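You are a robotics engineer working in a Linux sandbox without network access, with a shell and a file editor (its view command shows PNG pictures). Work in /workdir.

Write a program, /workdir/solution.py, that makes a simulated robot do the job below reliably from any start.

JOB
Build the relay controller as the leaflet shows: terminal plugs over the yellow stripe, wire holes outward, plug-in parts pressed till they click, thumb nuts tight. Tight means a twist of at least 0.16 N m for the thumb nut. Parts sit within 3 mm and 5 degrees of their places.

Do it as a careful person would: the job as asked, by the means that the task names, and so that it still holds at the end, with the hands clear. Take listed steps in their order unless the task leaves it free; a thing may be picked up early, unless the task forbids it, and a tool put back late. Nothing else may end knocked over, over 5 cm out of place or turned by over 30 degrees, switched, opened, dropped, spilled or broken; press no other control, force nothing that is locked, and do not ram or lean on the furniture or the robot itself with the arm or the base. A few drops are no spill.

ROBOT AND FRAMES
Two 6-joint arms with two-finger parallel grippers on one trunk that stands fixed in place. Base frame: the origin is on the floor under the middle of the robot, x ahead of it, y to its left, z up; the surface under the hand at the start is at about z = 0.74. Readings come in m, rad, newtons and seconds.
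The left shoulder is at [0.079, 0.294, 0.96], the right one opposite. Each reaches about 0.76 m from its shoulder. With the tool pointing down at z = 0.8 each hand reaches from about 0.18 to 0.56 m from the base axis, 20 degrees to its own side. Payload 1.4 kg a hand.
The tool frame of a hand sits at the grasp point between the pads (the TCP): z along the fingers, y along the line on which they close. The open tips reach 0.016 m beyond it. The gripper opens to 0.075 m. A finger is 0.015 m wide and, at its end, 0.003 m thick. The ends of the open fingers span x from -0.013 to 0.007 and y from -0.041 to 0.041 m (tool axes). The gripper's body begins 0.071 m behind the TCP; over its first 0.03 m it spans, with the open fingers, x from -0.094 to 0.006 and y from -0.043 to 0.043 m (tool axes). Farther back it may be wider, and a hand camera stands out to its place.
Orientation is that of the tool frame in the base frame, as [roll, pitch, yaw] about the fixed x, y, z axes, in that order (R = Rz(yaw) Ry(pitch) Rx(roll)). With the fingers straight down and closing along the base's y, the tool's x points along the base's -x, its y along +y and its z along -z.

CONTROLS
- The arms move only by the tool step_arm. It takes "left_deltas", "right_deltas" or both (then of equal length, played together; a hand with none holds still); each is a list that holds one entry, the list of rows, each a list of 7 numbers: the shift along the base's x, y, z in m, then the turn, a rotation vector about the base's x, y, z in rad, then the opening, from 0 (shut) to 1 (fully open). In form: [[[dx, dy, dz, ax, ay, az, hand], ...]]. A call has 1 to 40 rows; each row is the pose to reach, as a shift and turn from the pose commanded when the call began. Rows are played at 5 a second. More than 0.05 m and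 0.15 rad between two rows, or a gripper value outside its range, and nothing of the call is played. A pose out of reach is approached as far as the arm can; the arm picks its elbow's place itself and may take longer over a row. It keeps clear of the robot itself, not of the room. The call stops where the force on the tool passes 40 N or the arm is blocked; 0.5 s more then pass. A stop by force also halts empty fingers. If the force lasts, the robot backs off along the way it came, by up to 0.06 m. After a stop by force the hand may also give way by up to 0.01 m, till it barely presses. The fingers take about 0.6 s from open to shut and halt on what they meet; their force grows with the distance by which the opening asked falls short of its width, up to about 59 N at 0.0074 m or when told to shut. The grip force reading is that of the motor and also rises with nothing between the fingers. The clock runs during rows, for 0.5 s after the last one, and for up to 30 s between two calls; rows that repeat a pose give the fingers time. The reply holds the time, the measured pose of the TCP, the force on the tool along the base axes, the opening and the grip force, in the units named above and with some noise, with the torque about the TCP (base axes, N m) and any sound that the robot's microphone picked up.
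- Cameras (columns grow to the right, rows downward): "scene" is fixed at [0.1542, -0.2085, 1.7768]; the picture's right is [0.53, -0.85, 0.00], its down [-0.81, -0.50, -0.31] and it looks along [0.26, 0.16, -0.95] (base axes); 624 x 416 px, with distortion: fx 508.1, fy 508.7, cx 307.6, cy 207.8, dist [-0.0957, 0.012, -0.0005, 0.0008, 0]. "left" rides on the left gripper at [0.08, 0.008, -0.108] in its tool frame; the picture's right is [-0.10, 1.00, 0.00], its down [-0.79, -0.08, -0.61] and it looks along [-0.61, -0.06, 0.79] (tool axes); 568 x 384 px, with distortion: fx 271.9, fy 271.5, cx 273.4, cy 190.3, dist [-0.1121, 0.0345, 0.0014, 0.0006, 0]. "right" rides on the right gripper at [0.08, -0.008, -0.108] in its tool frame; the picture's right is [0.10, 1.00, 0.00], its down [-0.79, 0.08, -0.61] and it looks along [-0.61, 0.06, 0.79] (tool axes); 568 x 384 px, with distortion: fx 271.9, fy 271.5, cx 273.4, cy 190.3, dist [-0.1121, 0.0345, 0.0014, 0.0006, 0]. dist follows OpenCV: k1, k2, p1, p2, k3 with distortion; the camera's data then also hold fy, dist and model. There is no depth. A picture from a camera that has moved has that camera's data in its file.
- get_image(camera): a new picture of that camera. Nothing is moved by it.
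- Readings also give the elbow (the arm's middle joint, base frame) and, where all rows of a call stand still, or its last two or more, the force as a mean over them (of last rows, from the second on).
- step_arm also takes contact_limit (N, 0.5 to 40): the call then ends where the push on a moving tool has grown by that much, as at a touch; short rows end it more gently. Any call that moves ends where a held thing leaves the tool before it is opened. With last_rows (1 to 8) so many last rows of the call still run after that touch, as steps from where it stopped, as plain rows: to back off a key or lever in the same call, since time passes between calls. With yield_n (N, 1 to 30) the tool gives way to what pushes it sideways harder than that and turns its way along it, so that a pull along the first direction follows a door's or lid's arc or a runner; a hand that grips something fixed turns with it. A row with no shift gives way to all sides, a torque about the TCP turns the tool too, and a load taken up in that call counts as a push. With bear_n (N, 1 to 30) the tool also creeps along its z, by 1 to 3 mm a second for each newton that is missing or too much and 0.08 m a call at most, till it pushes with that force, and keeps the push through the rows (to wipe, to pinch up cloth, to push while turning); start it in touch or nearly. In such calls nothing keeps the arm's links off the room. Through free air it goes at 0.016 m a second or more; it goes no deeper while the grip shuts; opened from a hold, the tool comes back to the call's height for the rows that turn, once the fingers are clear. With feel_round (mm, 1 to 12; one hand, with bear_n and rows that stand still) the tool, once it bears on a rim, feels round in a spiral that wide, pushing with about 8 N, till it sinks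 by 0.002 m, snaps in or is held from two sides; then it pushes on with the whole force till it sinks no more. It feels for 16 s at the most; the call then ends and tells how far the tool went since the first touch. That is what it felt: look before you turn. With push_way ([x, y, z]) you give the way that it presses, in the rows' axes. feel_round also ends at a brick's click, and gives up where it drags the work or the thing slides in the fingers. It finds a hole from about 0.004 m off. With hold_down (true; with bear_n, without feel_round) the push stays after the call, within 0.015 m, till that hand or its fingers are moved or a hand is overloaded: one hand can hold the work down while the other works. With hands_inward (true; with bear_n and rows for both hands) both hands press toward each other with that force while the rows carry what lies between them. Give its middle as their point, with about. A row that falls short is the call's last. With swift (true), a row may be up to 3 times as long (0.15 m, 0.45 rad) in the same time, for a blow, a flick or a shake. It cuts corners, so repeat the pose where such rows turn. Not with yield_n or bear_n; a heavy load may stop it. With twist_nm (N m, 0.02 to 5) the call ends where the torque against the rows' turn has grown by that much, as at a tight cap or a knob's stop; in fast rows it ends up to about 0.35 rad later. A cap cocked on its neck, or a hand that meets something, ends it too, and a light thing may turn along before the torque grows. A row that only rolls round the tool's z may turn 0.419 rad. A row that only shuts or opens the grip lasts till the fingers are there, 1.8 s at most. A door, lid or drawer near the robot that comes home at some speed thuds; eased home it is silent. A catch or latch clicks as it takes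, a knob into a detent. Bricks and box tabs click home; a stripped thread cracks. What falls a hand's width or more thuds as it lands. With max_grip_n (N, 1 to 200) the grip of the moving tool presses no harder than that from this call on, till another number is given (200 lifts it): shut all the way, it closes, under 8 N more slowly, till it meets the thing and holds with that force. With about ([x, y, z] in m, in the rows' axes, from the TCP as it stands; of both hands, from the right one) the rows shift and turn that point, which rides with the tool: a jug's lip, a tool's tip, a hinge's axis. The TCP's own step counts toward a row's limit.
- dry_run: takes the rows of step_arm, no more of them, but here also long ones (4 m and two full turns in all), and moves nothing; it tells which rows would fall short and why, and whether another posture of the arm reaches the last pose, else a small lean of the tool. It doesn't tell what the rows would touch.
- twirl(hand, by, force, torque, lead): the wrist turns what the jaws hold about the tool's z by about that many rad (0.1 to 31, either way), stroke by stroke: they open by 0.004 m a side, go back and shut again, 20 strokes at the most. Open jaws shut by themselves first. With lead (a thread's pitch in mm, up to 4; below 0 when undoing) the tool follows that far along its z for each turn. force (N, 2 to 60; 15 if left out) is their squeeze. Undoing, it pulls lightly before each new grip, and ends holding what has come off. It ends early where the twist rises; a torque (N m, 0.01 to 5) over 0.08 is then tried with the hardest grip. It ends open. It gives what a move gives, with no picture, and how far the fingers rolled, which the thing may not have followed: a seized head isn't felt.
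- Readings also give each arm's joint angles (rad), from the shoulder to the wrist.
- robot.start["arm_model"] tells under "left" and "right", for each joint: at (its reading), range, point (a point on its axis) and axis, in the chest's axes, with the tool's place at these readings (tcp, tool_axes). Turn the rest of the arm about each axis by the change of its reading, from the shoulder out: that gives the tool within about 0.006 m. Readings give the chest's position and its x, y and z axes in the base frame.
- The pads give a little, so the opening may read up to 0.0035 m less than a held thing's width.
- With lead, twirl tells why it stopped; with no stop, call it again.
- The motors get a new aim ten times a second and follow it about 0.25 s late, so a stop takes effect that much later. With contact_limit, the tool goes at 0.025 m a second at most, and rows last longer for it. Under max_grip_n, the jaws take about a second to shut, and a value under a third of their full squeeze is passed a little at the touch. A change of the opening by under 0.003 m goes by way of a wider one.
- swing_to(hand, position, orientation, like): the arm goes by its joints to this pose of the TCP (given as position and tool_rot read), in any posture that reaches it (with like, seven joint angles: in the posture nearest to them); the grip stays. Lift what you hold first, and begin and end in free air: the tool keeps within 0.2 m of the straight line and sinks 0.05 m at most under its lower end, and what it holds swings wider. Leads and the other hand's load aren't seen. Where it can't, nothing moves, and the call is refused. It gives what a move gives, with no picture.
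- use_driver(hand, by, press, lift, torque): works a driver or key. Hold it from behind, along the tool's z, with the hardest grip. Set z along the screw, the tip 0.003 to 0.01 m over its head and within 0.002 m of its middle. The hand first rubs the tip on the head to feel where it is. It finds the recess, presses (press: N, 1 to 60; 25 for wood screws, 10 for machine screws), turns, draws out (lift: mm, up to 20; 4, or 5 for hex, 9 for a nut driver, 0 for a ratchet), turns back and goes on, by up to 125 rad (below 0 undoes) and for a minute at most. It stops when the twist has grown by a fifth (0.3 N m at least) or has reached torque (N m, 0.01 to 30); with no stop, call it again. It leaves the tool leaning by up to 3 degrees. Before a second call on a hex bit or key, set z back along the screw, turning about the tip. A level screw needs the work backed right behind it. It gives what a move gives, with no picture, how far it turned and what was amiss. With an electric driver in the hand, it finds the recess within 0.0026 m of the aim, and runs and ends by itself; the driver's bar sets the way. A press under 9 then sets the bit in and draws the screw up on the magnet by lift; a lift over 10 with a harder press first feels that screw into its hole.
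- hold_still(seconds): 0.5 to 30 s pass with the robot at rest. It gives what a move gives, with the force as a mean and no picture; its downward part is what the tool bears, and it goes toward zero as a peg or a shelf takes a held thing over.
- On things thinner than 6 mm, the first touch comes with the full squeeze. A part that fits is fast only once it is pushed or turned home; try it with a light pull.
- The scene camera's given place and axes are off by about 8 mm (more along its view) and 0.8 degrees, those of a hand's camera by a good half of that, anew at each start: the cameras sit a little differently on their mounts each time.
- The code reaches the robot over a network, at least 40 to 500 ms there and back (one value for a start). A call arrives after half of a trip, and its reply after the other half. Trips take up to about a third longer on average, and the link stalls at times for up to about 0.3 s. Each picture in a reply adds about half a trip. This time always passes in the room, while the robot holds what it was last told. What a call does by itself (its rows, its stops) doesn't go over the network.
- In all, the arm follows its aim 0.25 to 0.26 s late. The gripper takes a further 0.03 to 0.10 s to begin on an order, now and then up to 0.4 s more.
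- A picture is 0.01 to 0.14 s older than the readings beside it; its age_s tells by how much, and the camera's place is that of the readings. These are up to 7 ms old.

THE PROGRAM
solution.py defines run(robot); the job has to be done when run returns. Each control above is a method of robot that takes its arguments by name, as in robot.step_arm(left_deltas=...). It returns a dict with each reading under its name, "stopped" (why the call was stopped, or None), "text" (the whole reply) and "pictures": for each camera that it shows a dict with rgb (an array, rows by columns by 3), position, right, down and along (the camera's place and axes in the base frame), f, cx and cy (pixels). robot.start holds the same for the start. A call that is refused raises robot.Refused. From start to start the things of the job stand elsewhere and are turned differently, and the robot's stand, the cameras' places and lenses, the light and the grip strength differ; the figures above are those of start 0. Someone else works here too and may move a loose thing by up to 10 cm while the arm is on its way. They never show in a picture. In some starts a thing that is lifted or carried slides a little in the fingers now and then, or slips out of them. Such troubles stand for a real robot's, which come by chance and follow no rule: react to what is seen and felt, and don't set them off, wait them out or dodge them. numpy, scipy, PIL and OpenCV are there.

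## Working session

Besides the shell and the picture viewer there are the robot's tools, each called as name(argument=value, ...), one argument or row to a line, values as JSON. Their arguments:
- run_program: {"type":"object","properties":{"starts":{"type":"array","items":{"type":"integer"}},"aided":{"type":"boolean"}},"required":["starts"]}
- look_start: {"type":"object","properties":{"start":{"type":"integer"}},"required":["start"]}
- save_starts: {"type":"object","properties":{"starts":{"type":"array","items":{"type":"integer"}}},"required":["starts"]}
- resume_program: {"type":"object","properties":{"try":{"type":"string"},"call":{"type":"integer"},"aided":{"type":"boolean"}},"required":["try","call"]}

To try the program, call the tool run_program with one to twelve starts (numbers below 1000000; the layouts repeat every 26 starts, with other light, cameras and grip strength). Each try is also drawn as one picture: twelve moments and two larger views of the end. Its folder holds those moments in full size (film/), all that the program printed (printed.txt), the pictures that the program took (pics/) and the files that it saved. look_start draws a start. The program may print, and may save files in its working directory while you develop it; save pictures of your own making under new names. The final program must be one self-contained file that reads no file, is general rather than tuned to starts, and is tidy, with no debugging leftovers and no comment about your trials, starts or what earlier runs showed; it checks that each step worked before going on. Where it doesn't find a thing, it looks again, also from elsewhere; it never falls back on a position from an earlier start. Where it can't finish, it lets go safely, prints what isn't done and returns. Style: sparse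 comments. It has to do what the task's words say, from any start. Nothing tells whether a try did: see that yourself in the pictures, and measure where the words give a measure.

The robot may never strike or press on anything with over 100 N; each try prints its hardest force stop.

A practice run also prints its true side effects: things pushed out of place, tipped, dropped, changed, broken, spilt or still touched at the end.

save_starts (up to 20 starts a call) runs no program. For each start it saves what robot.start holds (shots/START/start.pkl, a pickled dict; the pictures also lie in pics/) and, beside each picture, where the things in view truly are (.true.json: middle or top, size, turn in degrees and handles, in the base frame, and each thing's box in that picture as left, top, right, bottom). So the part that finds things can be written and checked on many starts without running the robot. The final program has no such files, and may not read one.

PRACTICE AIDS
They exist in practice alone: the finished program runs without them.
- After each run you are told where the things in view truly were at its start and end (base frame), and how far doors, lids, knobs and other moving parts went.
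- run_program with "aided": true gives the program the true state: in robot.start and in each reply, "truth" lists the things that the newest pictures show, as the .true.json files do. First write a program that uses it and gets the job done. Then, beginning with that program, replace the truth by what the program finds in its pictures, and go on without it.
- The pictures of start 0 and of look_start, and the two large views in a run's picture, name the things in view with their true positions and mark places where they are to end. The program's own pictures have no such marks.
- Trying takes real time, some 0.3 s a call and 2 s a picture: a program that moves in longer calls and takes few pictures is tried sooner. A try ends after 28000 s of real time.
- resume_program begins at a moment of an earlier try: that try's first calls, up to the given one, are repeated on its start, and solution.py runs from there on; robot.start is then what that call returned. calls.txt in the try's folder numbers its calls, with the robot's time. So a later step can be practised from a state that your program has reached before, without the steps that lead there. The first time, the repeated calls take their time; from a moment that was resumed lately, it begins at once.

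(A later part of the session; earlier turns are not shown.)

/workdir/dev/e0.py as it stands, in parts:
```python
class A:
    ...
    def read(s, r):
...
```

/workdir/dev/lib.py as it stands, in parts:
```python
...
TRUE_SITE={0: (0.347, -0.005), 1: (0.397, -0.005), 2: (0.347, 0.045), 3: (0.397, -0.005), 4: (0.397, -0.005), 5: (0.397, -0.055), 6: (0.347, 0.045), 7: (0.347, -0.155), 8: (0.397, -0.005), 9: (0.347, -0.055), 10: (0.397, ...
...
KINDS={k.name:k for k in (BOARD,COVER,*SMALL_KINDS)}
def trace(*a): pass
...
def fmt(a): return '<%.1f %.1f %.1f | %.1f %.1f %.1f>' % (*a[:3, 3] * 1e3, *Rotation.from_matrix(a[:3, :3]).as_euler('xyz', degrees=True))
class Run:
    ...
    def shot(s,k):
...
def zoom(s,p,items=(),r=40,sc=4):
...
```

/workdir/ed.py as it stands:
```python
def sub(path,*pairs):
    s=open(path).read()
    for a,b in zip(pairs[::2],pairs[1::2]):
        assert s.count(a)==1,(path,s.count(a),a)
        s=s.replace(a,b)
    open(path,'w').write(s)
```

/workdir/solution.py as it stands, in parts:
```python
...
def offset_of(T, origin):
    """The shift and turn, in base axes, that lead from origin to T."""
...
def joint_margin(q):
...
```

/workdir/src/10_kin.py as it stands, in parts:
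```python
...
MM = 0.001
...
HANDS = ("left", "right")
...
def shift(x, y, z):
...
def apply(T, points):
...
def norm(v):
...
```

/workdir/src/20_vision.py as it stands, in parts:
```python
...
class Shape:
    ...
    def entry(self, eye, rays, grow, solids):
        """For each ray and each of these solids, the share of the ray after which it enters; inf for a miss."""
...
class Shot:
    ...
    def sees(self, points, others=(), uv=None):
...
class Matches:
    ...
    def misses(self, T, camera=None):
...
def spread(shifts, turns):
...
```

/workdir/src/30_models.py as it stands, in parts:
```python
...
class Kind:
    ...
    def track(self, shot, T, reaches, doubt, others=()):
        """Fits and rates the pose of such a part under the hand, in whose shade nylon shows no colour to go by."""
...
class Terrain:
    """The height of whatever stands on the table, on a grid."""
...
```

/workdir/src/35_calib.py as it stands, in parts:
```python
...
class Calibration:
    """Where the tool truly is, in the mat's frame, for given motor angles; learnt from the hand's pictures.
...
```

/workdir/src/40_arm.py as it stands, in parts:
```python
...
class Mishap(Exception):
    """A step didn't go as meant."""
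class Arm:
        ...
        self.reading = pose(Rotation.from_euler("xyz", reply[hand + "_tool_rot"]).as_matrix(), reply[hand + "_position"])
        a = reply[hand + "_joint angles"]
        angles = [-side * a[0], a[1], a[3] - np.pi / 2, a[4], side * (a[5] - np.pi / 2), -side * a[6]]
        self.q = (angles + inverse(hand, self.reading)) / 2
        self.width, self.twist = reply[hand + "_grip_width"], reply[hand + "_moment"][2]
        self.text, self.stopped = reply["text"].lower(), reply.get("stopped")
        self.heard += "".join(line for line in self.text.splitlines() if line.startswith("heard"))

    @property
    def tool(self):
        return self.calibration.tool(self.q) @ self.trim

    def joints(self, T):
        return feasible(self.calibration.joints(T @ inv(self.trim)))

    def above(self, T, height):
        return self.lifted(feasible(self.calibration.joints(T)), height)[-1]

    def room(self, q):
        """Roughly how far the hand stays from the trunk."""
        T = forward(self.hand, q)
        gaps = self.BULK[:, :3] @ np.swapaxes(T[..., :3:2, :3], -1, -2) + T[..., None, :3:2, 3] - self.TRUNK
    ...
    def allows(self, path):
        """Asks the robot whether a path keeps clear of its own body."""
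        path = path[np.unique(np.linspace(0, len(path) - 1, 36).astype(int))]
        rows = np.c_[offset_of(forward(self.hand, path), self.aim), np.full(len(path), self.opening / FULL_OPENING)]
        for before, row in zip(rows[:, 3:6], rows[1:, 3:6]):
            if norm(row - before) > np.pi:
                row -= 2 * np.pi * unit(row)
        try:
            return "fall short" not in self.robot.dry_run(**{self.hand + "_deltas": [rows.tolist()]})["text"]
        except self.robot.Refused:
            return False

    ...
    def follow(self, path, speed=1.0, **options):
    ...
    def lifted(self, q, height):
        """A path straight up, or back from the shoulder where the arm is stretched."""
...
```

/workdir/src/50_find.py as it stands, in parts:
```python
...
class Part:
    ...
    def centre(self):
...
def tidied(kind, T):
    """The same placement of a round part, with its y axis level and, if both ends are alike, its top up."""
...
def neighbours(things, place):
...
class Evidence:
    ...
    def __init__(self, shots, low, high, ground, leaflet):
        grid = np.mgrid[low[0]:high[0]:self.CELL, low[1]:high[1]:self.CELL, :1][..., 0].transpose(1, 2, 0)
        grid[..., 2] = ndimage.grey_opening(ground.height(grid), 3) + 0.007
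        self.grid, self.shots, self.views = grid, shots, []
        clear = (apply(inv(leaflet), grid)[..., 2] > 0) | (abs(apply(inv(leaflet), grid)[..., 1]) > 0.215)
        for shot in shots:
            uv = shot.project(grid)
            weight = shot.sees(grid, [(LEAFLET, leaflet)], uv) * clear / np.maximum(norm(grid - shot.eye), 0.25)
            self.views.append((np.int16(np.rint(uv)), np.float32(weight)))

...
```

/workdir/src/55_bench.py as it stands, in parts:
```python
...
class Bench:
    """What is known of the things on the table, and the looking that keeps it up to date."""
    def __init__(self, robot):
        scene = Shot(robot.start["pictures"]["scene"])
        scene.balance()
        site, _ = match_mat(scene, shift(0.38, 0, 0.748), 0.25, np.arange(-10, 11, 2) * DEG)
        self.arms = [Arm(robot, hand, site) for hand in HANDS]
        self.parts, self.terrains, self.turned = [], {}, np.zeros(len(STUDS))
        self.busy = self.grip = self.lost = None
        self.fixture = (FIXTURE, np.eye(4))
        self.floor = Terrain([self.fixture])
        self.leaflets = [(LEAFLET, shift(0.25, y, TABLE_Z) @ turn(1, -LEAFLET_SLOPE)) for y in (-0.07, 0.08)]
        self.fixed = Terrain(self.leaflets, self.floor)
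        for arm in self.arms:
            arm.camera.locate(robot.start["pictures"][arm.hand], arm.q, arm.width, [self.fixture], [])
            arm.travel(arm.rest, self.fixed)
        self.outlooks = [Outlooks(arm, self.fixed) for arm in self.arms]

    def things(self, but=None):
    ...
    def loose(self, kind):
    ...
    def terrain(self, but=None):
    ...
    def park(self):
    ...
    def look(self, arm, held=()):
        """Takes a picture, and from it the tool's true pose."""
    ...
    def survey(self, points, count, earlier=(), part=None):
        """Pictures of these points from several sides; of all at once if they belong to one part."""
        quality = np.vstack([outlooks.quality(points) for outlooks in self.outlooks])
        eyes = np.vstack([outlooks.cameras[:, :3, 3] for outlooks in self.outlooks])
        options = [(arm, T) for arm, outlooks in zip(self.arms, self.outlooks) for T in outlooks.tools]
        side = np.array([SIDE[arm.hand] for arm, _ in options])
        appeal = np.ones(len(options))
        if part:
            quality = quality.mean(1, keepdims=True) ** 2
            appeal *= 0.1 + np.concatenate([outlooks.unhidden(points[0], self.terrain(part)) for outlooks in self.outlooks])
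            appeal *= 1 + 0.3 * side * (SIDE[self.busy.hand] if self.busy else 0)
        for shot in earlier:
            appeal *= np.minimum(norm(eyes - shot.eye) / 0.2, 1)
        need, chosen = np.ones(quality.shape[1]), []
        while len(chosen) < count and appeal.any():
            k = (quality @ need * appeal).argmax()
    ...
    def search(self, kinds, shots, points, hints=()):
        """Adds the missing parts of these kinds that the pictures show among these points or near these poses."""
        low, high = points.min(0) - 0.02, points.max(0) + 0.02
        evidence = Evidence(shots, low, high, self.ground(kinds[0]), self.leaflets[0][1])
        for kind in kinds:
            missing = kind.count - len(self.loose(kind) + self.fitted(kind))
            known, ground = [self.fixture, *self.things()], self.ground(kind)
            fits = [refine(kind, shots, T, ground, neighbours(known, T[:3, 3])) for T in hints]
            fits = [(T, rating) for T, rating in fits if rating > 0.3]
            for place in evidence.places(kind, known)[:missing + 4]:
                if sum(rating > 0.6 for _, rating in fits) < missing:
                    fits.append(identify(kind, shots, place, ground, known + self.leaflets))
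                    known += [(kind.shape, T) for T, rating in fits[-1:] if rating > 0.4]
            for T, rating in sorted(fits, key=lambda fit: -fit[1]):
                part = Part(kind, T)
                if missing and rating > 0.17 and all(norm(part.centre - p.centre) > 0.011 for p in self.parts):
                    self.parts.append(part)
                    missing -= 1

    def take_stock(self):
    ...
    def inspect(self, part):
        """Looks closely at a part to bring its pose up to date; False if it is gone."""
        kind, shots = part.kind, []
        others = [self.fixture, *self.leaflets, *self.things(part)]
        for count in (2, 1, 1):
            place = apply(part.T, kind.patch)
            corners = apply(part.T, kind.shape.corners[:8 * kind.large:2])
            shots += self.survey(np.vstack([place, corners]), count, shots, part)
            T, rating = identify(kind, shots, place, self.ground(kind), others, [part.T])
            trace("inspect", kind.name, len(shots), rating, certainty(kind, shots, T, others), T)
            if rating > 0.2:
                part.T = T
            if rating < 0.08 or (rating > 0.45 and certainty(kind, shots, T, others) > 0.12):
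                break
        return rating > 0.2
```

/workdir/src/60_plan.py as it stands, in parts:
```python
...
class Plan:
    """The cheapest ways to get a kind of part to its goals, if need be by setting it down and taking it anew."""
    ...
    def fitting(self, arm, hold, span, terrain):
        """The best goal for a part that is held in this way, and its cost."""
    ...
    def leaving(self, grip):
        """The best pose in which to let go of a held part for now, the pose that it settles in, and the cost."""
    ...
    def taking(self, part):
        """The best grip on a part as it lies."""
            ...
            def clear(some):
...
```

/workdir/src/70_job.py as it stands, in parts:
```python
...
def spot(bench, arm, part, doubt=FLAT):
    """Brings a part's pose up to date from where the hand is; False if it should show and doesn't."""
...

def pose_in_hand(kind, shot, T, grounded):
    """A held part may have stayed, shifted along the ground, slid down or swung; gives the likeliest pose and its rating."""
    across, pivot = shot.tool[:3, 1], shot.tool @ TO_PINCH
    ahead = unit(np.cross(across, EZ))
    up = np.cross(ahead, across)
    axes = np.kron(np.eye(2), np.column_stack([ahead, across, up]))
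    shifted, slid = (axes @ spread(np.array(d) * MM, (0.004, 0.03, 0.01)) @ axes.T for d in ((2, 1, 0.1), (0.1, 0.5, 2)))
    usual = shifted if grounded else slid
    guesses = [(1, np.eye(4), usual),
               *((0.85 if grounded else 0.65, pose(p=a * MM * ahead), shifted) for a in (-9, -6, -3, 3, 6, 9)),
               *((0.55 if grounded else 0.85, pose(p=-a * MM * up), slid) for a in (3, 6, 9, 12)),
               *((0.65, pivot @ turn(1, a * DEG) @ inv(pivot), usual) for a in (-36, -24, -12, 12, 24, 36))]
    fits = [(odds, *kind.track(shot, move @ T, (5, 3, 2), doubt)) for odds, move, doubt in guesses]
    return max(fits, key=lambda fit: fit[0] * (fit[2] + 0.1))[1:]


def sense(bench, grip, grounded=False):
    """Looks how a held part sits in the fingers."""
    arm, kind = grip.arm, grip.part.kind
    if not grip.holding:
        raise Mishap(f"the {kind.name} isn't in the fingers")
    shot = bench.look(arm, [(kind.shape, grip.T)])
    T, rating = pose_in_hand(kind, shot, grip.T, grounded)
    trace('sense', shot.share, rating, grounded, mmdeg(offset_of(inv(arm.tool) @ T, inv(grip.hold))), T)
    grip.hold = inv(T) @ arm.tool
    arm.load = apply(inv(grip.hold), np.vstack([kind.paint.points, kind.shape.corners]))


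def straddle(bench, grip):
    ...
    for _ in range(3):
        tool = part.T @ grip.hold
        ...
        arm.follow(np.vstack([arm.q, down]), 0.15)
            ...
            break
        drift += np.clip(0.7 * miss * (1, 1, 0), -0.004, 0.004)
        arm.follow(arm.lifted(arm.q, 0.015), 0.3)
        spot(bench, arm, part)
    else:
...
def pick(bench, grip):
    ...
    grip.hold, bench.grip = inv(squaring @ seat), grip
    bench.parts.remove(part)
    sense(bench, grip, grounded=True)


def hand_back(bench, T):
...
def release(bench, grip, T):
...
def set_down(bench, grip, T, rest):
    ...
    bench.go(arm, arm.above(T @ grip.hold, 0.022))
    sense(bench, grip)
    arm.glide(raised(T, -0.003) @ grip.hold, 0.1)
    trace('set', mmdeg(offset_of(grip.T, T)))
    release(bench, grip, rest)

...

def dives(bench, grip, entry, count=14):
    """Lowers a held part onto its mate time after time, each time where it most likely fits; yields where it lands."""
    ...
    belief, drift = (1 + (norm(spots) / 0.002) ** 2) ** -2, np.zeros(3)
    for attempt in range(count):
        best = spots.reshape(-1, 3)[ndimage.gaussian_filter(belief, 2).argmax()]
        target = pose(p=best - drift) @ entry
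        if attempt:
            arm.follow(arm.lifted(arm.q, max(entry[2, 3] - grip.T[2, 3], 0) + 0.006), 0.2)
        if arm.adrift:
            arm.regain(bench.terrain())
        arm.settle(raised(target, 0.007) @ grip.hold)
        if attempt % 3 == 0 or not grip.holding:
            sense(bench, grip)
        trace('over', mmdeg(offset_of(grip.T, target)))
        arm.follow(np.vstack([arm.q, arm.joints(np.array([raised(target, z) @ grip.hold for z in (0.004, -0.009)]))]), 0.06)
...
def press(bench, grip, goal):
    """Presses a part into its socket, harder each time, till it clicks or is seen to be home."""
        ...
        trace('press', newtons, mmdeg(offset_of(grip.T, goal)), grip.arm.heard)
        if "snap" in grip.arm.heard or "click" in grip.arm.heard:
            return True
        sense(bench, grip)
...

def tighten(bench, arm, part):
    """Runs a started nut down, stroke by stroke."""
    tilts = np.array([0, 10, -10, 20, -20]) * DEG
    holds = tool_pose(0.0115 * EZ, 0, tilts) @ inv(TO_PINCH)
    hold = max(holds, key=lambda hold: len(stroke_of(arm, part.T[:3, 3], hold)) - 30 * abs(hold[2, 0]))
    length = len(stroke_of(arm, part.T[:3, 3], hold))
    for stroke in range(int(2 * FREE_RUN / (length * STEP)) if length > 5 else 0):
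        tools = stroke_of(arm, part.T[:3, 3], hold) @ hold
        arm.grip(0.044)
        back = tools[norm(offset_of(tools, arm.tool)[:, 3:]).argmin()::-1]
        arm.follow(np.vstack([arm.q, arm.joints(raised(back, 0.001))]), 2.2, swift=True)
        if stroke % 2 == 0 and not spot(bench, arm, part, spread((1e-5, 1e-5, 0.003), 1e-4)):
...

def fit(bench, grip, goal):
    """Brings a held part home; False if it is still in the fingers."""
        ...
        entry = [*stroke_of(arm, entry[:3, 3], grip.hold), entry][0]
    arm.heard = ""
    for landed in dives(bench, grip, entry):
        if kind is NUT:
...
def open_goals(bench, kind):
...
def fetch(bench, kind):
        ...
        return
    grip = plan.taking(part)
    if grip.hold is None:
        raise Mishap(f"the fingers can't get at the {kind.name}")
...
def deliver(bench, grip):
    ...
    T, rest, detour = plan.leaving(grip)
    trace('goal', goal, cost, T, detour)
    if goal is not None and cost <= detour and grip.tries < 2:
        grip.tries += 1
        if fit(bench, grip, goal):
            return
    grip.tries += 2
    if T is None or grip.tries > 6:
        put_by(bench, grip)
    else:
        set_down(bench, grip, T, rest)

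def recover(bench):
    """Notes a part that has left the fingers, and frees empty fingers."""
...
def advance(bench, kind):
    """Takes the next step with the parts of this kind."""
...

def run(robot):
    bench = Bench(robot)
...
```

```bash
cd /workdir && grep -l " press 30" runs/013_start{2,6,7,8,9,10,15,17,22,23}/trace.txt runs/012*/trace.txt; grep -B12 " press 30.*snap" runs/013_start{2,6,7,8,9,10,15,17,22,23}/trace.txt runs/012*/trace.txt | grep -E "press|dive|goal" | cut -c6-140; echo S17; awk '$1>=718 && $1<=800' runs/013_start17/trace.txt | grep -E "====|gripped|sense|dive|started|MISH|screw| set " | cut -c1-140 | head -16; echo S2;  awk '$1>=820 && $1<=1100' runs/013_start2/trace.txt | grep -E "====|started|MISH|back| set |sought" | cut -c1-130 | tail -n +12 | awk 'NR<6||NR%4==0||!/back/' | head -24
```

```text
runs/013_start9/trace.txt
runs/013_start17/trace.txt
013_start17/trace.txt- 520  744.1 568 goal <-4.0 57.0 21.6 | 0.0 0.0 0.0> 1.004 <18.0 -248.0 0.0 | -0.0 0.0 60.0> 4.308
013_start17/trace.txt- 526  751.8 573 dive 0 [0.0 0.0] [0.0 0.0] [-1.4 2.0 -5.7]
013_start17/trace.txt- 527  754.6 573 press 10 [-0.5 1.5 1.4 0.1 -0.4 0.0] 
013_start17/trace.txt- 529  757.5 576 press 17 [0.0 1.1 1.1 -0.2 -0.7 -0.1] 
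013_start17/trace.txt- 531  760.5 578 press 24 [0.1 -0.1 0.4 -0.5 -1.5 -0.1] 
013_start17/trace.txt: 533  763.6 580 press 30 [0.1 0.8 1.9 -0.6 -3.6 -0.2] heard: snap
S17
 718 1071.7 773 ==== thumb nut left 0.295 0.011 <178.2 260.5 1.6 | 0.0 -1.1 -141.7> <178.5 260.7 20.1 | -179.5 0.9 68.3>
 727 1085.8 781 gripped 24.300 23.600
 728 1085.8 783 sense 0.812 0.460 1.019 [-1.6 0.1 0.0 0.0 -0.2 0.0] <174.6 264.4 1.2 | 0.0 -1.4 -155.1>
 730 1092.4 785 sense 0.586 0.526 0.934 [0.0 -0.3 0.2 0.0 0.2 -0.0] <-51.5 81.2 83.9 | -0.1 0.2 30.3>
 732 1095.0 787 sense 0.580 0.550 0.925 [0.0 -0.3 0.1 0.0 0.0 -0.0] <-51.6 81.2 73.2 | -0.0 -0.0 30.1>
 733 1096.9 787 dive 0 [0.0 0.0] [0.0 0.0] [-1.4 -0.4 0.6]
 736 1101.8 787 dive 1 [0.5 0.0] [-0.9 -0.3] [-1.7 -0.7 -0.8]
 737 1108.8 787 screw 1750 244 24.300 0.060 0.008 
 739 1110.0 794 sense 0.514 0.551 1.109 [0.1 0.1 -0.0 0.0 1.0 -0.0] <-52.5 78.1 77.8 | -0.6 1.4 150.0>
 739 1110.0 794 started <-49.6 77.3 66.8 | 0.1 0.9 150.1> <-52.5 78.1 77.8 | -0.6 1.4 150.0> 
 743 1127.2 794 dive 2 [0.5 0.5] [-1.8 -0.6] [1.1 0.2 0.7]
 744 1134.0 794 screw 1505 484 24.300 0.040 0.010 
 746 1135.2 802 sense 0.514 0.566 1.091 [0.1 -0.0 0.1 0.0 0.7 -0.0] <-52.6 79.1 78.5 | -0.2 1.1 155.1>
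 746 1135.2 802 started <-50.5 77.3 65.8 | 0.3 0.6 155.2> <-52.6 79.1 78.5 | -0.2 1.1 155.1> 
 750 1150.7 806 sense 0.572 0.555 0.965 [-0.0 -0.0 -0.2 0.0 -0.0 -0.0] <-51.9 81.6 73.3 | 0.1 0.1 29.9>
 751 1152.7 806 dive 3 [0.0 1.5] [-1.6 -0.7] [2.4 1.5 2.0]
S2
 938 1476.2 998 started <-53.7 -82.2 62.0 | -0.1 0.7 35.3> <-52.1 -81.6 74.9 | 0.0 0.6 34.9> 
 950 1506.6 1011 started <-52.1 -79.6 62.9 | 0.0 -0.4 35.0> <-51.1 -80.8 75.1 | 0.1 -0.4 35.0> 
 953 1510.8 1013 set [-2.5 0.4 -1.4 -0.2 0.1 0.1]
 959 1519.0 1020 ==== thumb nut right 0.228 0.011 <-20.0 -255.7 -0.0 | 0.0 -0.0 131.9> <-20.0 -255.7 18.5 | 180.0 0.0 -123.1>
 980 1547.4 1041 started <-53.6 -79.3 64.2 | 0.0 0.2 5.5> <-51.6 -80.3 65.6 | -0.7 0.1 5.3> 
1002 1589.2 1064 back 240 [-1.0 -1.3 0.2 -0.2 0.2 -0.2] 64.037
1040 1661.8 1102 back 240 [-1.4 -1.0 0.2 -0.2 0.2 0.1] 61.848
1069 1717.6 1132 ==== thumb nut right 24.893 0.011 <213.2 -283.2 3.8 | -180.0 -90.0 -6.3> <220.0 -285.5 17.6 | -180.0 -10.0 83.7>
1078 1732.7 1140 set [-0.5 -0.6 0.1 -0.1 0.1 0.0]
1084 1741.4 1147 ==== thumb nut right 8.790 0.011 <-24.0 -255.8 11.0 | -180.0 -89.9 74.9> <-20.2 -241.6 18.3 | -180.0 -35.1 -105.1
1095 1752.9 1158 MISHAP the fingers don't get round the thumb nut
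1099 1760.0 1163 ==== thumb nut right 10.467 0.011 <-24.0 -255.8 11.0 | -180.0 -89.9 74.9> <-21.8 -240.6 26.6 | -160.7 -38.5 -117.
```

```bash
cd /workdir && python - <<'E'
exec(open('dev/lib.py').read())
R=Run('013_start17'); ims=[]
for k in [k for k in sorted(R.N) if 770<=k<=794]:
    s=R.shot(k); p=np.array([.178,.2605,.008]) if k<784 else np.array([-.0525,.08,.078])
    ims.append(zoom(s,p,[],40,3))
ims=ims[:8]
for k in [k for k in sorted(R.N) if 130<=k<=158][:8]:
    s=R.shot(k); ims.append(zoom(s,[.195,-.40,0],[t for t in s.things if t[0] is SHORT_SPACER.shape],40,3))
cv2.imwrite('v/a.png',np.vstack([np.hstack(ims[:8]),np.hstack(ims[8:16])]))
E
awk '$1>=718 && $1<=727' runs/013_start17/trace.txt | cut -c1-120
```

```text
 718 1071.7 773 inspect thumb nut 2 1.042 0.599 <178.2 260.5 1.6 | 0.0 -1.1 -141.7>
 718 1071.7 773 ==== thumb nut left 0.295 0.011 <178.2 260.5 1.6 | 0.0 -1.1 -141.7> <178.5 260.7 20.1 | -179.5 0.9 68.3>
 724 1081.3 779 track 0.897 0.806 0.863 [1.5 2.9 -0.0 0.0 -0.0 -8.4]
 725 1084.3 779 down [1.2 -0.6 -0.7]
 726 1084.3 781 track 0.824 0.816 0.924 [0.4 0.1 -0.0 0.0 -0.0 -4.9]
 726 1084.3 781 miss [-1.7 -1.2 -1.8]
 727 1085.8 781 gripped 24.300 23.600
```

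View /workdir/v/a.png

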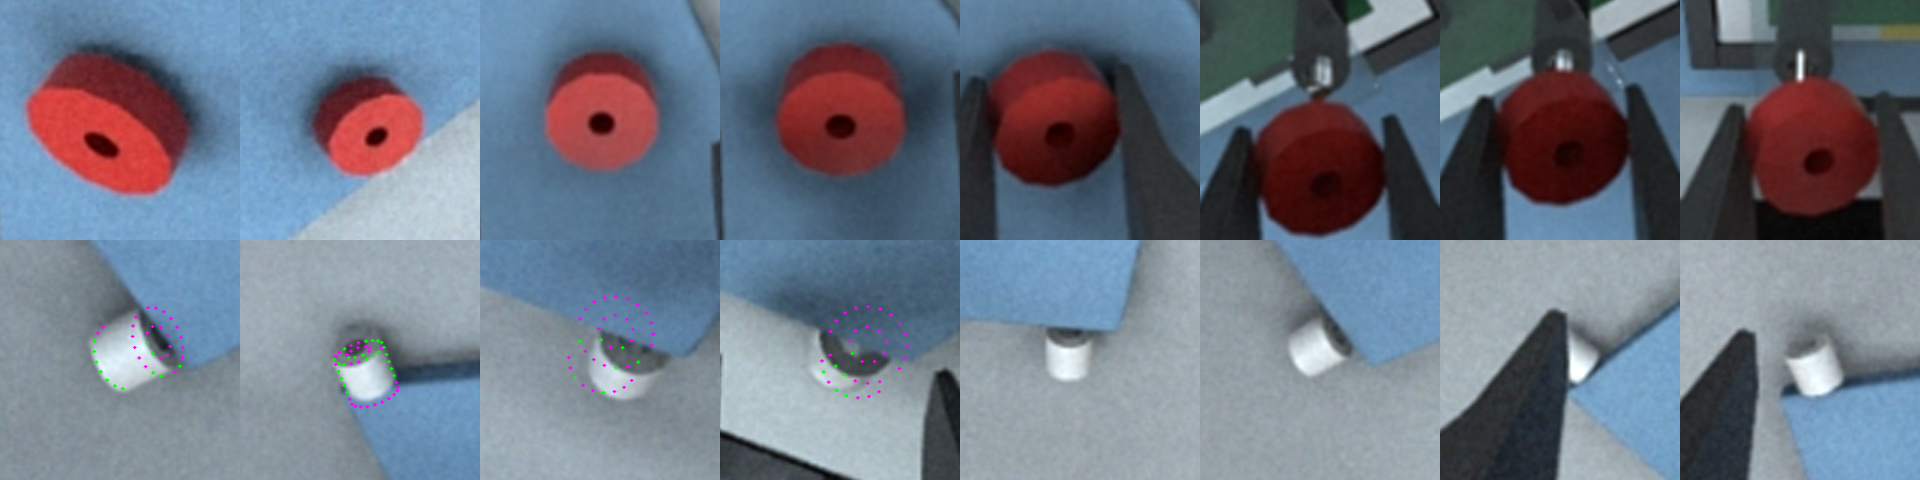

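```bash
cd /workdir && cat > t29.py <<'E'
exec(open('dev/lib.py').read())
import pickle,time,warnings,collections; warnings.filterwarnings('ignore')
from multiprocessing import Pool
def goals(kind):
    if kind.name in SOCKETS: return [shift(x*MM,y*MM,BOARD_Z+SEAT_Z) for x,y in SOCKETS[kind.name]]
    return [shift(0,0,STACK_Z[kind])] if kind.large else [shift(*s,STACK_Z[kind]) for s in STUDS]
def work(name):
    R=Run(name); out=[]; conf={int(l.split()[2]) for l in open(R.dir+'/trace.txt') if ' confirm ' in l}
    for k,r in R.N.items():
        if len(r['parts'])<15 or not(r['width']>.07 or k in conf): continue
        fitted=[(n,T) for n,T,f in r['parts'] if f or (k in conf and any(norm(T[:2,3]-G[:2,3])<1e-4 for G in goals(KINDS[n])))]
        stage=max([ORDER.index(KINDS[n]) for n,T in fitted],default=0); s=R.shot(k)
        for kind in ORDER[stage:stage+2]:
            for G in goals(kind):
                c=apply(G,kind.shape.centre); mine=[T for n,T in fitted if n==kind.name and norm(T[:2,3]-G[:2,3])<.005]
                others=neighbours([(FIXTURE,np.eye(4))]+[t for t in s.things if not any(t[1] is T for T in mine)],c)
                if norm(s.eye-c)>(.17 if k in conf else .33) or s.sees(apply(G,kind.paint.points),others).mean()<.5: continue
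                T,rt=kind.track(s,G,(3,2),spread(.001,.02),others); out.append((kind.name,k in conf,bool(mine),rt,name[9:],k))
    return out
with Pool(2) as p: O=sum(p.map(work,['013_start%d'%i for i in (2,6,7,8,9,10,15,16,17,22,23)],1),[])
D=collections.defaultdict(list)
for o in O: D[o[:3]].append(o[3])
for k in sorted(D): print(k,len(D[k]),np.percentile(D[k],[0,5,25,50,75,95,100]))
E
time python t29.py
```

```text
('board', False, False) 38 [0. 0. 0. 0. 0. 0. 0.]
('board', False, True) 11 [0.48 0.51 0.68 0.77 0.84 0.98 1.03]
('board', True, False) 11 [0. 0. 0. 0. 0. 0. 0.]
('board', True, True) 8 [0.46 0.47 0.54 0.57 0.71 0.71 0.71]
('cover', False, False) 16 [0.   0.01 0.02 0.03 0.04 0.1  0.15]
('cover', False, True) 3 [0.48 0.49 0.54 0.61 0.63 0.65 0.65]
('cover', True, False) 11 [0.01 0.01 0.02 0.02 0.04 0.05 0.06]
('cover', True, True) 8 [0.58 0.59 0.63 0.68 0.71 0.72 0.73]
('green plug', False, False) 2 [0.07 0.07 0.08 0.08 0.08 0.09 0.09]
('green plug', False, True) 6 [0.63 0.72 0.97 1.   1.03 1.05 1.06]
('green plug', True, False) 5 [0.06 0.1  0.25 0.28 0.3  0.34 0.35]
('green plug', True, True) 6 [0.79 0.8  0.85 0.87 1.   1.11 1.13]
('long spacer', False, False) 29 [0.   0.01 0.02 0.04 0.07 0.15 0.19]
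('long spacer', False, True) 36 [0.48 0.54 0.63 0.72 0.77 0.91 0.93]
('long spacer', True, False) 13 [0.01 0.02 0.03 0.04 0.09 0.12 0.13]
('long spacer', True, True) 29 [0.2  0.51 0.6  0.7  0.77 0.86 0.98]
('orange plug', False, False) 12 [0.01 0.02 0.02 0.06 0.07 0.18 0.18]
('orange plug', False, True) 3 [0.63 0.63 0.65 0.68 0.86 1.   1.04]
('orange plug', True, False) 3 [0.01 0.01 0.01 0.01 0.01 0.02 0.02]
('orange plug', True, True) 7 [0.69 0.74 0.96 1.1  1.11 1.15 1.17]
('processor module', False, False) 3 [0. 0. 0. 0. 0. 0. 0.]
('processor module', False, True) 2 [0.03 0.04 0.06 0.1  0.13 0.15 0.16]
('processor module', True, False) 5 [0. 0. 0. 0. 0. 0. 0.]
('processor module', True, True) 7 [0.41 0.44 0.56 0.65 0.71 0.82 0.86]
('relay', False, False) 40 [0.   0.   0.   0.   0.   0.   0.01]
('relay', False, True) 41 [0.09 0.26 0.36 0.48 0.57 0.68 0.81]
('relay', True, False) 18 [0.   0.   0.   0.   0.   0.01 0.01]
('relay', True, True) 39 [0.13 0.24 0.48 0.54 0.62 0.7  0.78]
('short spacer', False, False) 61 [0.04 0.06 0.09 0.1  0.13 0.18 0.24]
('short spacer', False, True) 134 [0.27 0.34 0.37 0.41 0.45 0.49 0.53]
('short spacer', True, False) 4 [0.09 0.09 0.1  0.1  0.11 0.11 0.11]
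('short spacer', True, True) 36 [0.36 0.39 0.43 0.45 0.47 0.51 0.52]
('thumb nut', False, False) 232 [0.   0.   0.   0.   0.   0.   0.01]
('thumb nut', False, True) 221 [0.49 0.55 0.66 0.89 1.01 1.07 1.14]
('thumb nut', True, False) 12 [0. 0. 0. 0. 0. 0. 0.]
real	0m13.447s
user	0m22.440s
sys	0m1.974s
```

```bash
cd /workdir && cat > t30.py <<'E'
exec(open('t10.py').read().split('for d in sorted')[0])
import warnings; warnings.filterwarnings('ignore')
def mock(name):
    R=Run(name); st=int(name.split('start')[1])%26; r=[r for k,r in sorted(R.N.items()) if len(r['parts'])>10][0]
    b=Bench.__new__(Bench); b.parts=[Part(KINDS[n],T) for n,T,f in r['parts']]; b.terrains={}; b.fixture=(FIXTURE,np.eye(4)); b.floor=Terrain([b.fixture]); b.fixed=Terrain([(LEAFLET,r['leaflet'])],b.floor); b.arms=[]
    for h in HANDS:
        a=Arm.__new__(Arm); a.hand=h; a.calibration=Calibration(h,shift(*TRUE_SITE[st],.748)); a.setbacks=[]; b.arms.append(a)
    return b
if __name__=='__main__':
  for d in sum([sorted(glob.glob(f'runs/{a}')) for a in sys.argv[1:]],[]):
    b=mock(d[5:]); out=d[-7:]+' %d: '%len(b.parts); first={}
    for kind in ORDER:
        plan=Plan(b,kind,goals(kind))
        for p in b.loose(kind): first[p]=plan.taking(p).cost
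    for kind in ORDER:
        Gs=goals(kind)
        for it in range(12):
            if not b.loose(kind): break
            plan=Plan(b,kind,Gs); g=min((plan.taking(p) for p in b.loose(kind)),key=lambda g:g.cost); p=g.part; f=first.pop(p,None)
            if not np.isfinite(g.cost): out+=f'\n   NOGRIP {kind.name} {fmt(p.T)} first {f:.1f}\n'; b.parts.remove(p); continue
            b.parts.remove(p); goal,c=plan.fitting(g.arm,g.hold,g.span,b.terrain())
            if f is not None and (g.cost>7 or g.cost>f+1.5): out+='%s(%d,%d) %.0f/%.0f  '%(kind.name[0].upper(),*p.centre[:2]*1e3,f,g.cost)
            T,rest,c2=plan.leaving(g) if c>REGRIP_COST else (0,0,np.inf)
            if goal is not None and c<=c2: p.T=goal; p.fitted=True; Gs=[G for G in Gs if norm(G[:2,3]-goal[:2,3])>.01]
            elif T is None: out+='NOLEAVE '; continue
            else: p.T=tidied(kind,rest)
            b.parts.append(p)
    print(out)
E
time python t30.py '013*' 012_start11 012_start19 012_start21
```

```text
_start0 20: R(226,93) 10/11  
start10 20: S(320,-257) 8/8  R(230,66) 13/13  
start15 20: R(230,328) 10/11  O(352,277) 9/9  
start16 19: R(193,24) 4/7  P(217,229) 9/8  
start17 20: 
_start2 20: T(-107,81) 2/4  T(219,-284) 25/25  
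start22 20: S(214,-38) 7/7  R(223,89) 19/18  
start23 20: R(-116,-6) 11/10  R(223,294) 10/11  
_start6 20: O(223,12) 15/14  G(175,235) 15/15  L(-145,-261) 23/23  
_start7 20: S(225,-62) 11/11  T(-120,-53) 1/3  T(213,168) 25/25  
_start8 20: S(315,-235) 8/8  R(230,148) 17/15  O(116,406) 13/13  L(-113,-189) 12/12  
_start9 20: T(226,-160) 25/25  
start11 20: 
start19 20: L(348,-240) 7/7  
start21 20: 
real	2m41.184s
user	2m38.521s
sys	0m2.767s
```

```bash
cd /workdir && python - <<'E'
from ed import sub
sub('src/70_job.py',
'def pose_in_hand(kind, shot, T, grounded):','def pose_in_hand(kind, shot, T, grounded, caution):',
'*((0.65, pivot @','*((0.5, pivot @',
'fit[0] * (fit[2] + 0.1)','fit[0] ** caution * (fit[2] + 0.1)',
'def sense(bench, grip, grounded=False):','def sense(bench, grip, grounded=False, caution=2):',
'pose_in_hand(kind, shot, grip.T, grounded)','pose_in_hand(kind, shot, grip.T, grounded, caution)',
'''            break
        drift += np.clip(0.7''','''            break
        if arm.adrift:
            raise Mishap(f"the {arm.hand} arm can't get down to the {kind.name}")
        drift += np.clip(0.7''',
'def dives(bench, grip, entry, count=14):','def dives(bench, grip, entry):',
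'for attempt in range(count):','for attempt in range(9):',
'''        if attempt:
            arm.follow(arm.lifted(arm.q, max(entry[2, 3] - grip.T[2, 3], 0) + 0.006), 0.2)
''','''        if attempt:
            arm.follow(arm.lifted(arm.q, max(entry[2, 3] - grip.T[2, 3], 0) + 0.008), 0.2)
            sense(bench, grip, caution=2 if attempt < 2 else 1)
        if joint_margin(arm.calibration.joints(target @ grip.hold)) < -0.03:
            return
''',
'''        if attempt % 3 == 0 or not grip.holding:
            sense(bench, grip)
''','''        if not attempt:
            sense(bench, grip)
''',
'''    sense(bench, grip)
    return norm(grip.T[:3, 3] - goal[:3, 3]) < 0.004
''','''    sense(bench, grip, grounded=True)
    return norm(grip.T[:2, 3] - goal[:2, 3]) < 0.0045 and grip.T[2, 3] - goal[2, 3] < (0.004 if grip.part.kind.large else 0.012)
''',
'''        if "snap" in grip.arm.heard or "click" in grip.arm.heard:
''','''        if grip.arm.clicked:
''',
'''def fit(bench, grip, goal):''','''def shows_in_place(bench, arm, part):
    others = neighbours([bench.fixture, *bench.things(part)], part.centre)

    def shows(shot):
        rating = part.kind.track(shot, part.T, (3, 2), spread(0.001, 0.02), others)[1]
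        trace('confirm', part.kind.name, rating)
        return rating > 0.3

    return shows(bench.look(arm)) or any(map(shows, bench.survey(part.centre[None], 2, (), part)))


def fit(bench, grip, goal):''',
'''                tighten(bench, arm, part)
                break
        elif landed[2] < -0.003 and (press if plugs_in else lower)(bench, grip, goal):
            release(bench, grip, goal)
            trace('confirm', kind.name, spot(bench, arm, part, spread(0.002, 0.02)))
            break
    else:
        return False
    part.T, part.fitted = goal, True
    return True
''','''                tighten(bench, arm, part)
                part.T, part.fitted = goal, True
                return True
        elif (plugs_in and arm.clicked) or (landed[2] < -0.003 and (press if plugs_in else lower)(bench, grip, goal)):
            if plugs_in and landed[2] >= -0.003:
                press(bench, grip, goal)
            release(bench, grip, goal)
            part.fitted = plugs_in or shows_in_place(bench, arm, part)
            return True
    return False
''',
'''    grip = plan.taking(part)
    if grip.hold is None:''','''    for goal in open_goals(bench, kind) if kind.reversible else ():
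        if norm(part.T[:3, 3] - goal[:3, 3]) < 0.002:
            part.T, part.fitted = goal, True
            return
    grip = plan.taking(part)
    if grip.hold is None:''',
'''        grip.tries += 1
        if fit(bench, grip, goal):
            return
''','''        grip.tries += 1
        try:
            if fit(bench, grip, goal):
                return
        except Mishap:
            grip.arm.setbacks.append(goal @ grip.hold)
            raise
''')
s=open('src/70_job.py').read()
s=s[:s.index('def run(robot):')]+'''def withdraw(bench):
    """Sets down what is still held and takes the hands clear."""
    for _ in range(6):
        try:
            recover(bench)
            if bench.grip:
                bench.grip.tries += 2
                deliver(bench, bench.grip)
            bench.park()
            return
        except Mishap as mishap:
            trace('MISHAP', mishap)
    print("Not done: taking the hands clear")


def run(robot):
    bench = Bench(robot)
    bench.take_stock()
    trace('stock', len(bench.parts))
    for kind in ORDER:
        for _ in range(10 * kind.count + 30):
            if open_goals(bench, kind):
                advance(bench, kind)
        if open_goals(bench, kind):
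            break
    trace('end', len(bench.grip or bench.survey(np.array([[0, 0, 0.05]]), 2)) if not bench.grip else 0)
    withdraw(bench)
    missing = [f"{len(open_goals(bench, kind))} x {kind.name}" for kind in ORDER if open_goals(bench, kind)]
    print("Not done: " + ", ".join(missing) if missing else "The controller is built.")
'''
open('src/70_job.py','w').write(s)
sub('src/40_arm.py','''    @property
    def tool(self):''','''    @property
    def clicked(self):
        return "snap" in self.heard or "click" in self.heard

    @property
    def tool(self):''')
sub('src/50_find.py','3) + 0.007','3) + 0.01')
sub('src/55_bench.py','''        appeal = np.ones(len(options))
''','''        appeal = self.whim.uniform(0.85, 1, len(options))
''','''        self.busy = self.grip = self.lost = None
''','''        self.busy = self.grip = self.lost = None
        self.whim, self.phantoms = np.random.default_rng(0), []
''','[:missing + 4]:','[:missing + 14]:','rating > 0.6 for _','rating > 0.5 for _',
'''            for T, rating in sorted(fits, key=lambda fit: -fit[1]):
''','''            fits.sort(key=lambda fit: -fit[1] * 0.5 ** sum(norm(fit[0][:3, 3] - place) < 0.02 for place in self.phantoms))
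            for T, rating in fits:
''','''        return rating > 0.2
''','''        if rating <= 0.2:
            self.parts.remove(part)
            self.lost = part.centre
            self.phantoms.append(part.T[:3, 3])
        return rating > 0.2
''')
sub('src/70_job.py','''        bench.parts.remove(part)
        bench.lost = part.centre
        return
''','''        return
''')
E
cat src/*.py dev/log.py > solution.py && python -c "
exec(open('solution.py').read())" && sed -i 's/"fall short" not in self.robot/"fall short" not in self.robot/' src/40_arm.py
```

```text
(no output)
```

```bash
cd /workdir && python - <<'E'
from ed import sub
sub('src/70_job.py','''    arm.heard = ""
    for landed''','''    for landed''',
'''    bench.parts.remove(part)
    sense(bench, grip, grounded=True)''','''    bench.parts.remove(part)
    arm.heard = ""
    sense(bench, grip, grounded=True)''',
'''    trace('goal', goal, cost, T, detour)
''','''    misses = norm(offset_of(plan.goals, grip.T) * (1, 1, 0, 0.01, 0.01, 0.01))
    if misses.min() < 0.004:
        goal, cost = plan.goals[misses.argmin()], 0
    trace('goal', goal, cost, T, detour)
''',"len(bench.grip or bench.survey(","len(bench.survey(")
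E
cat src/*.py dev/log.py > solution.py && python -c "
exec(open('solution.py').read())"; df -h . | tail -1; du -sh runs
```

```text
/dev/vda        252G  4.1G   78G   6% /
2.4G	runs
```

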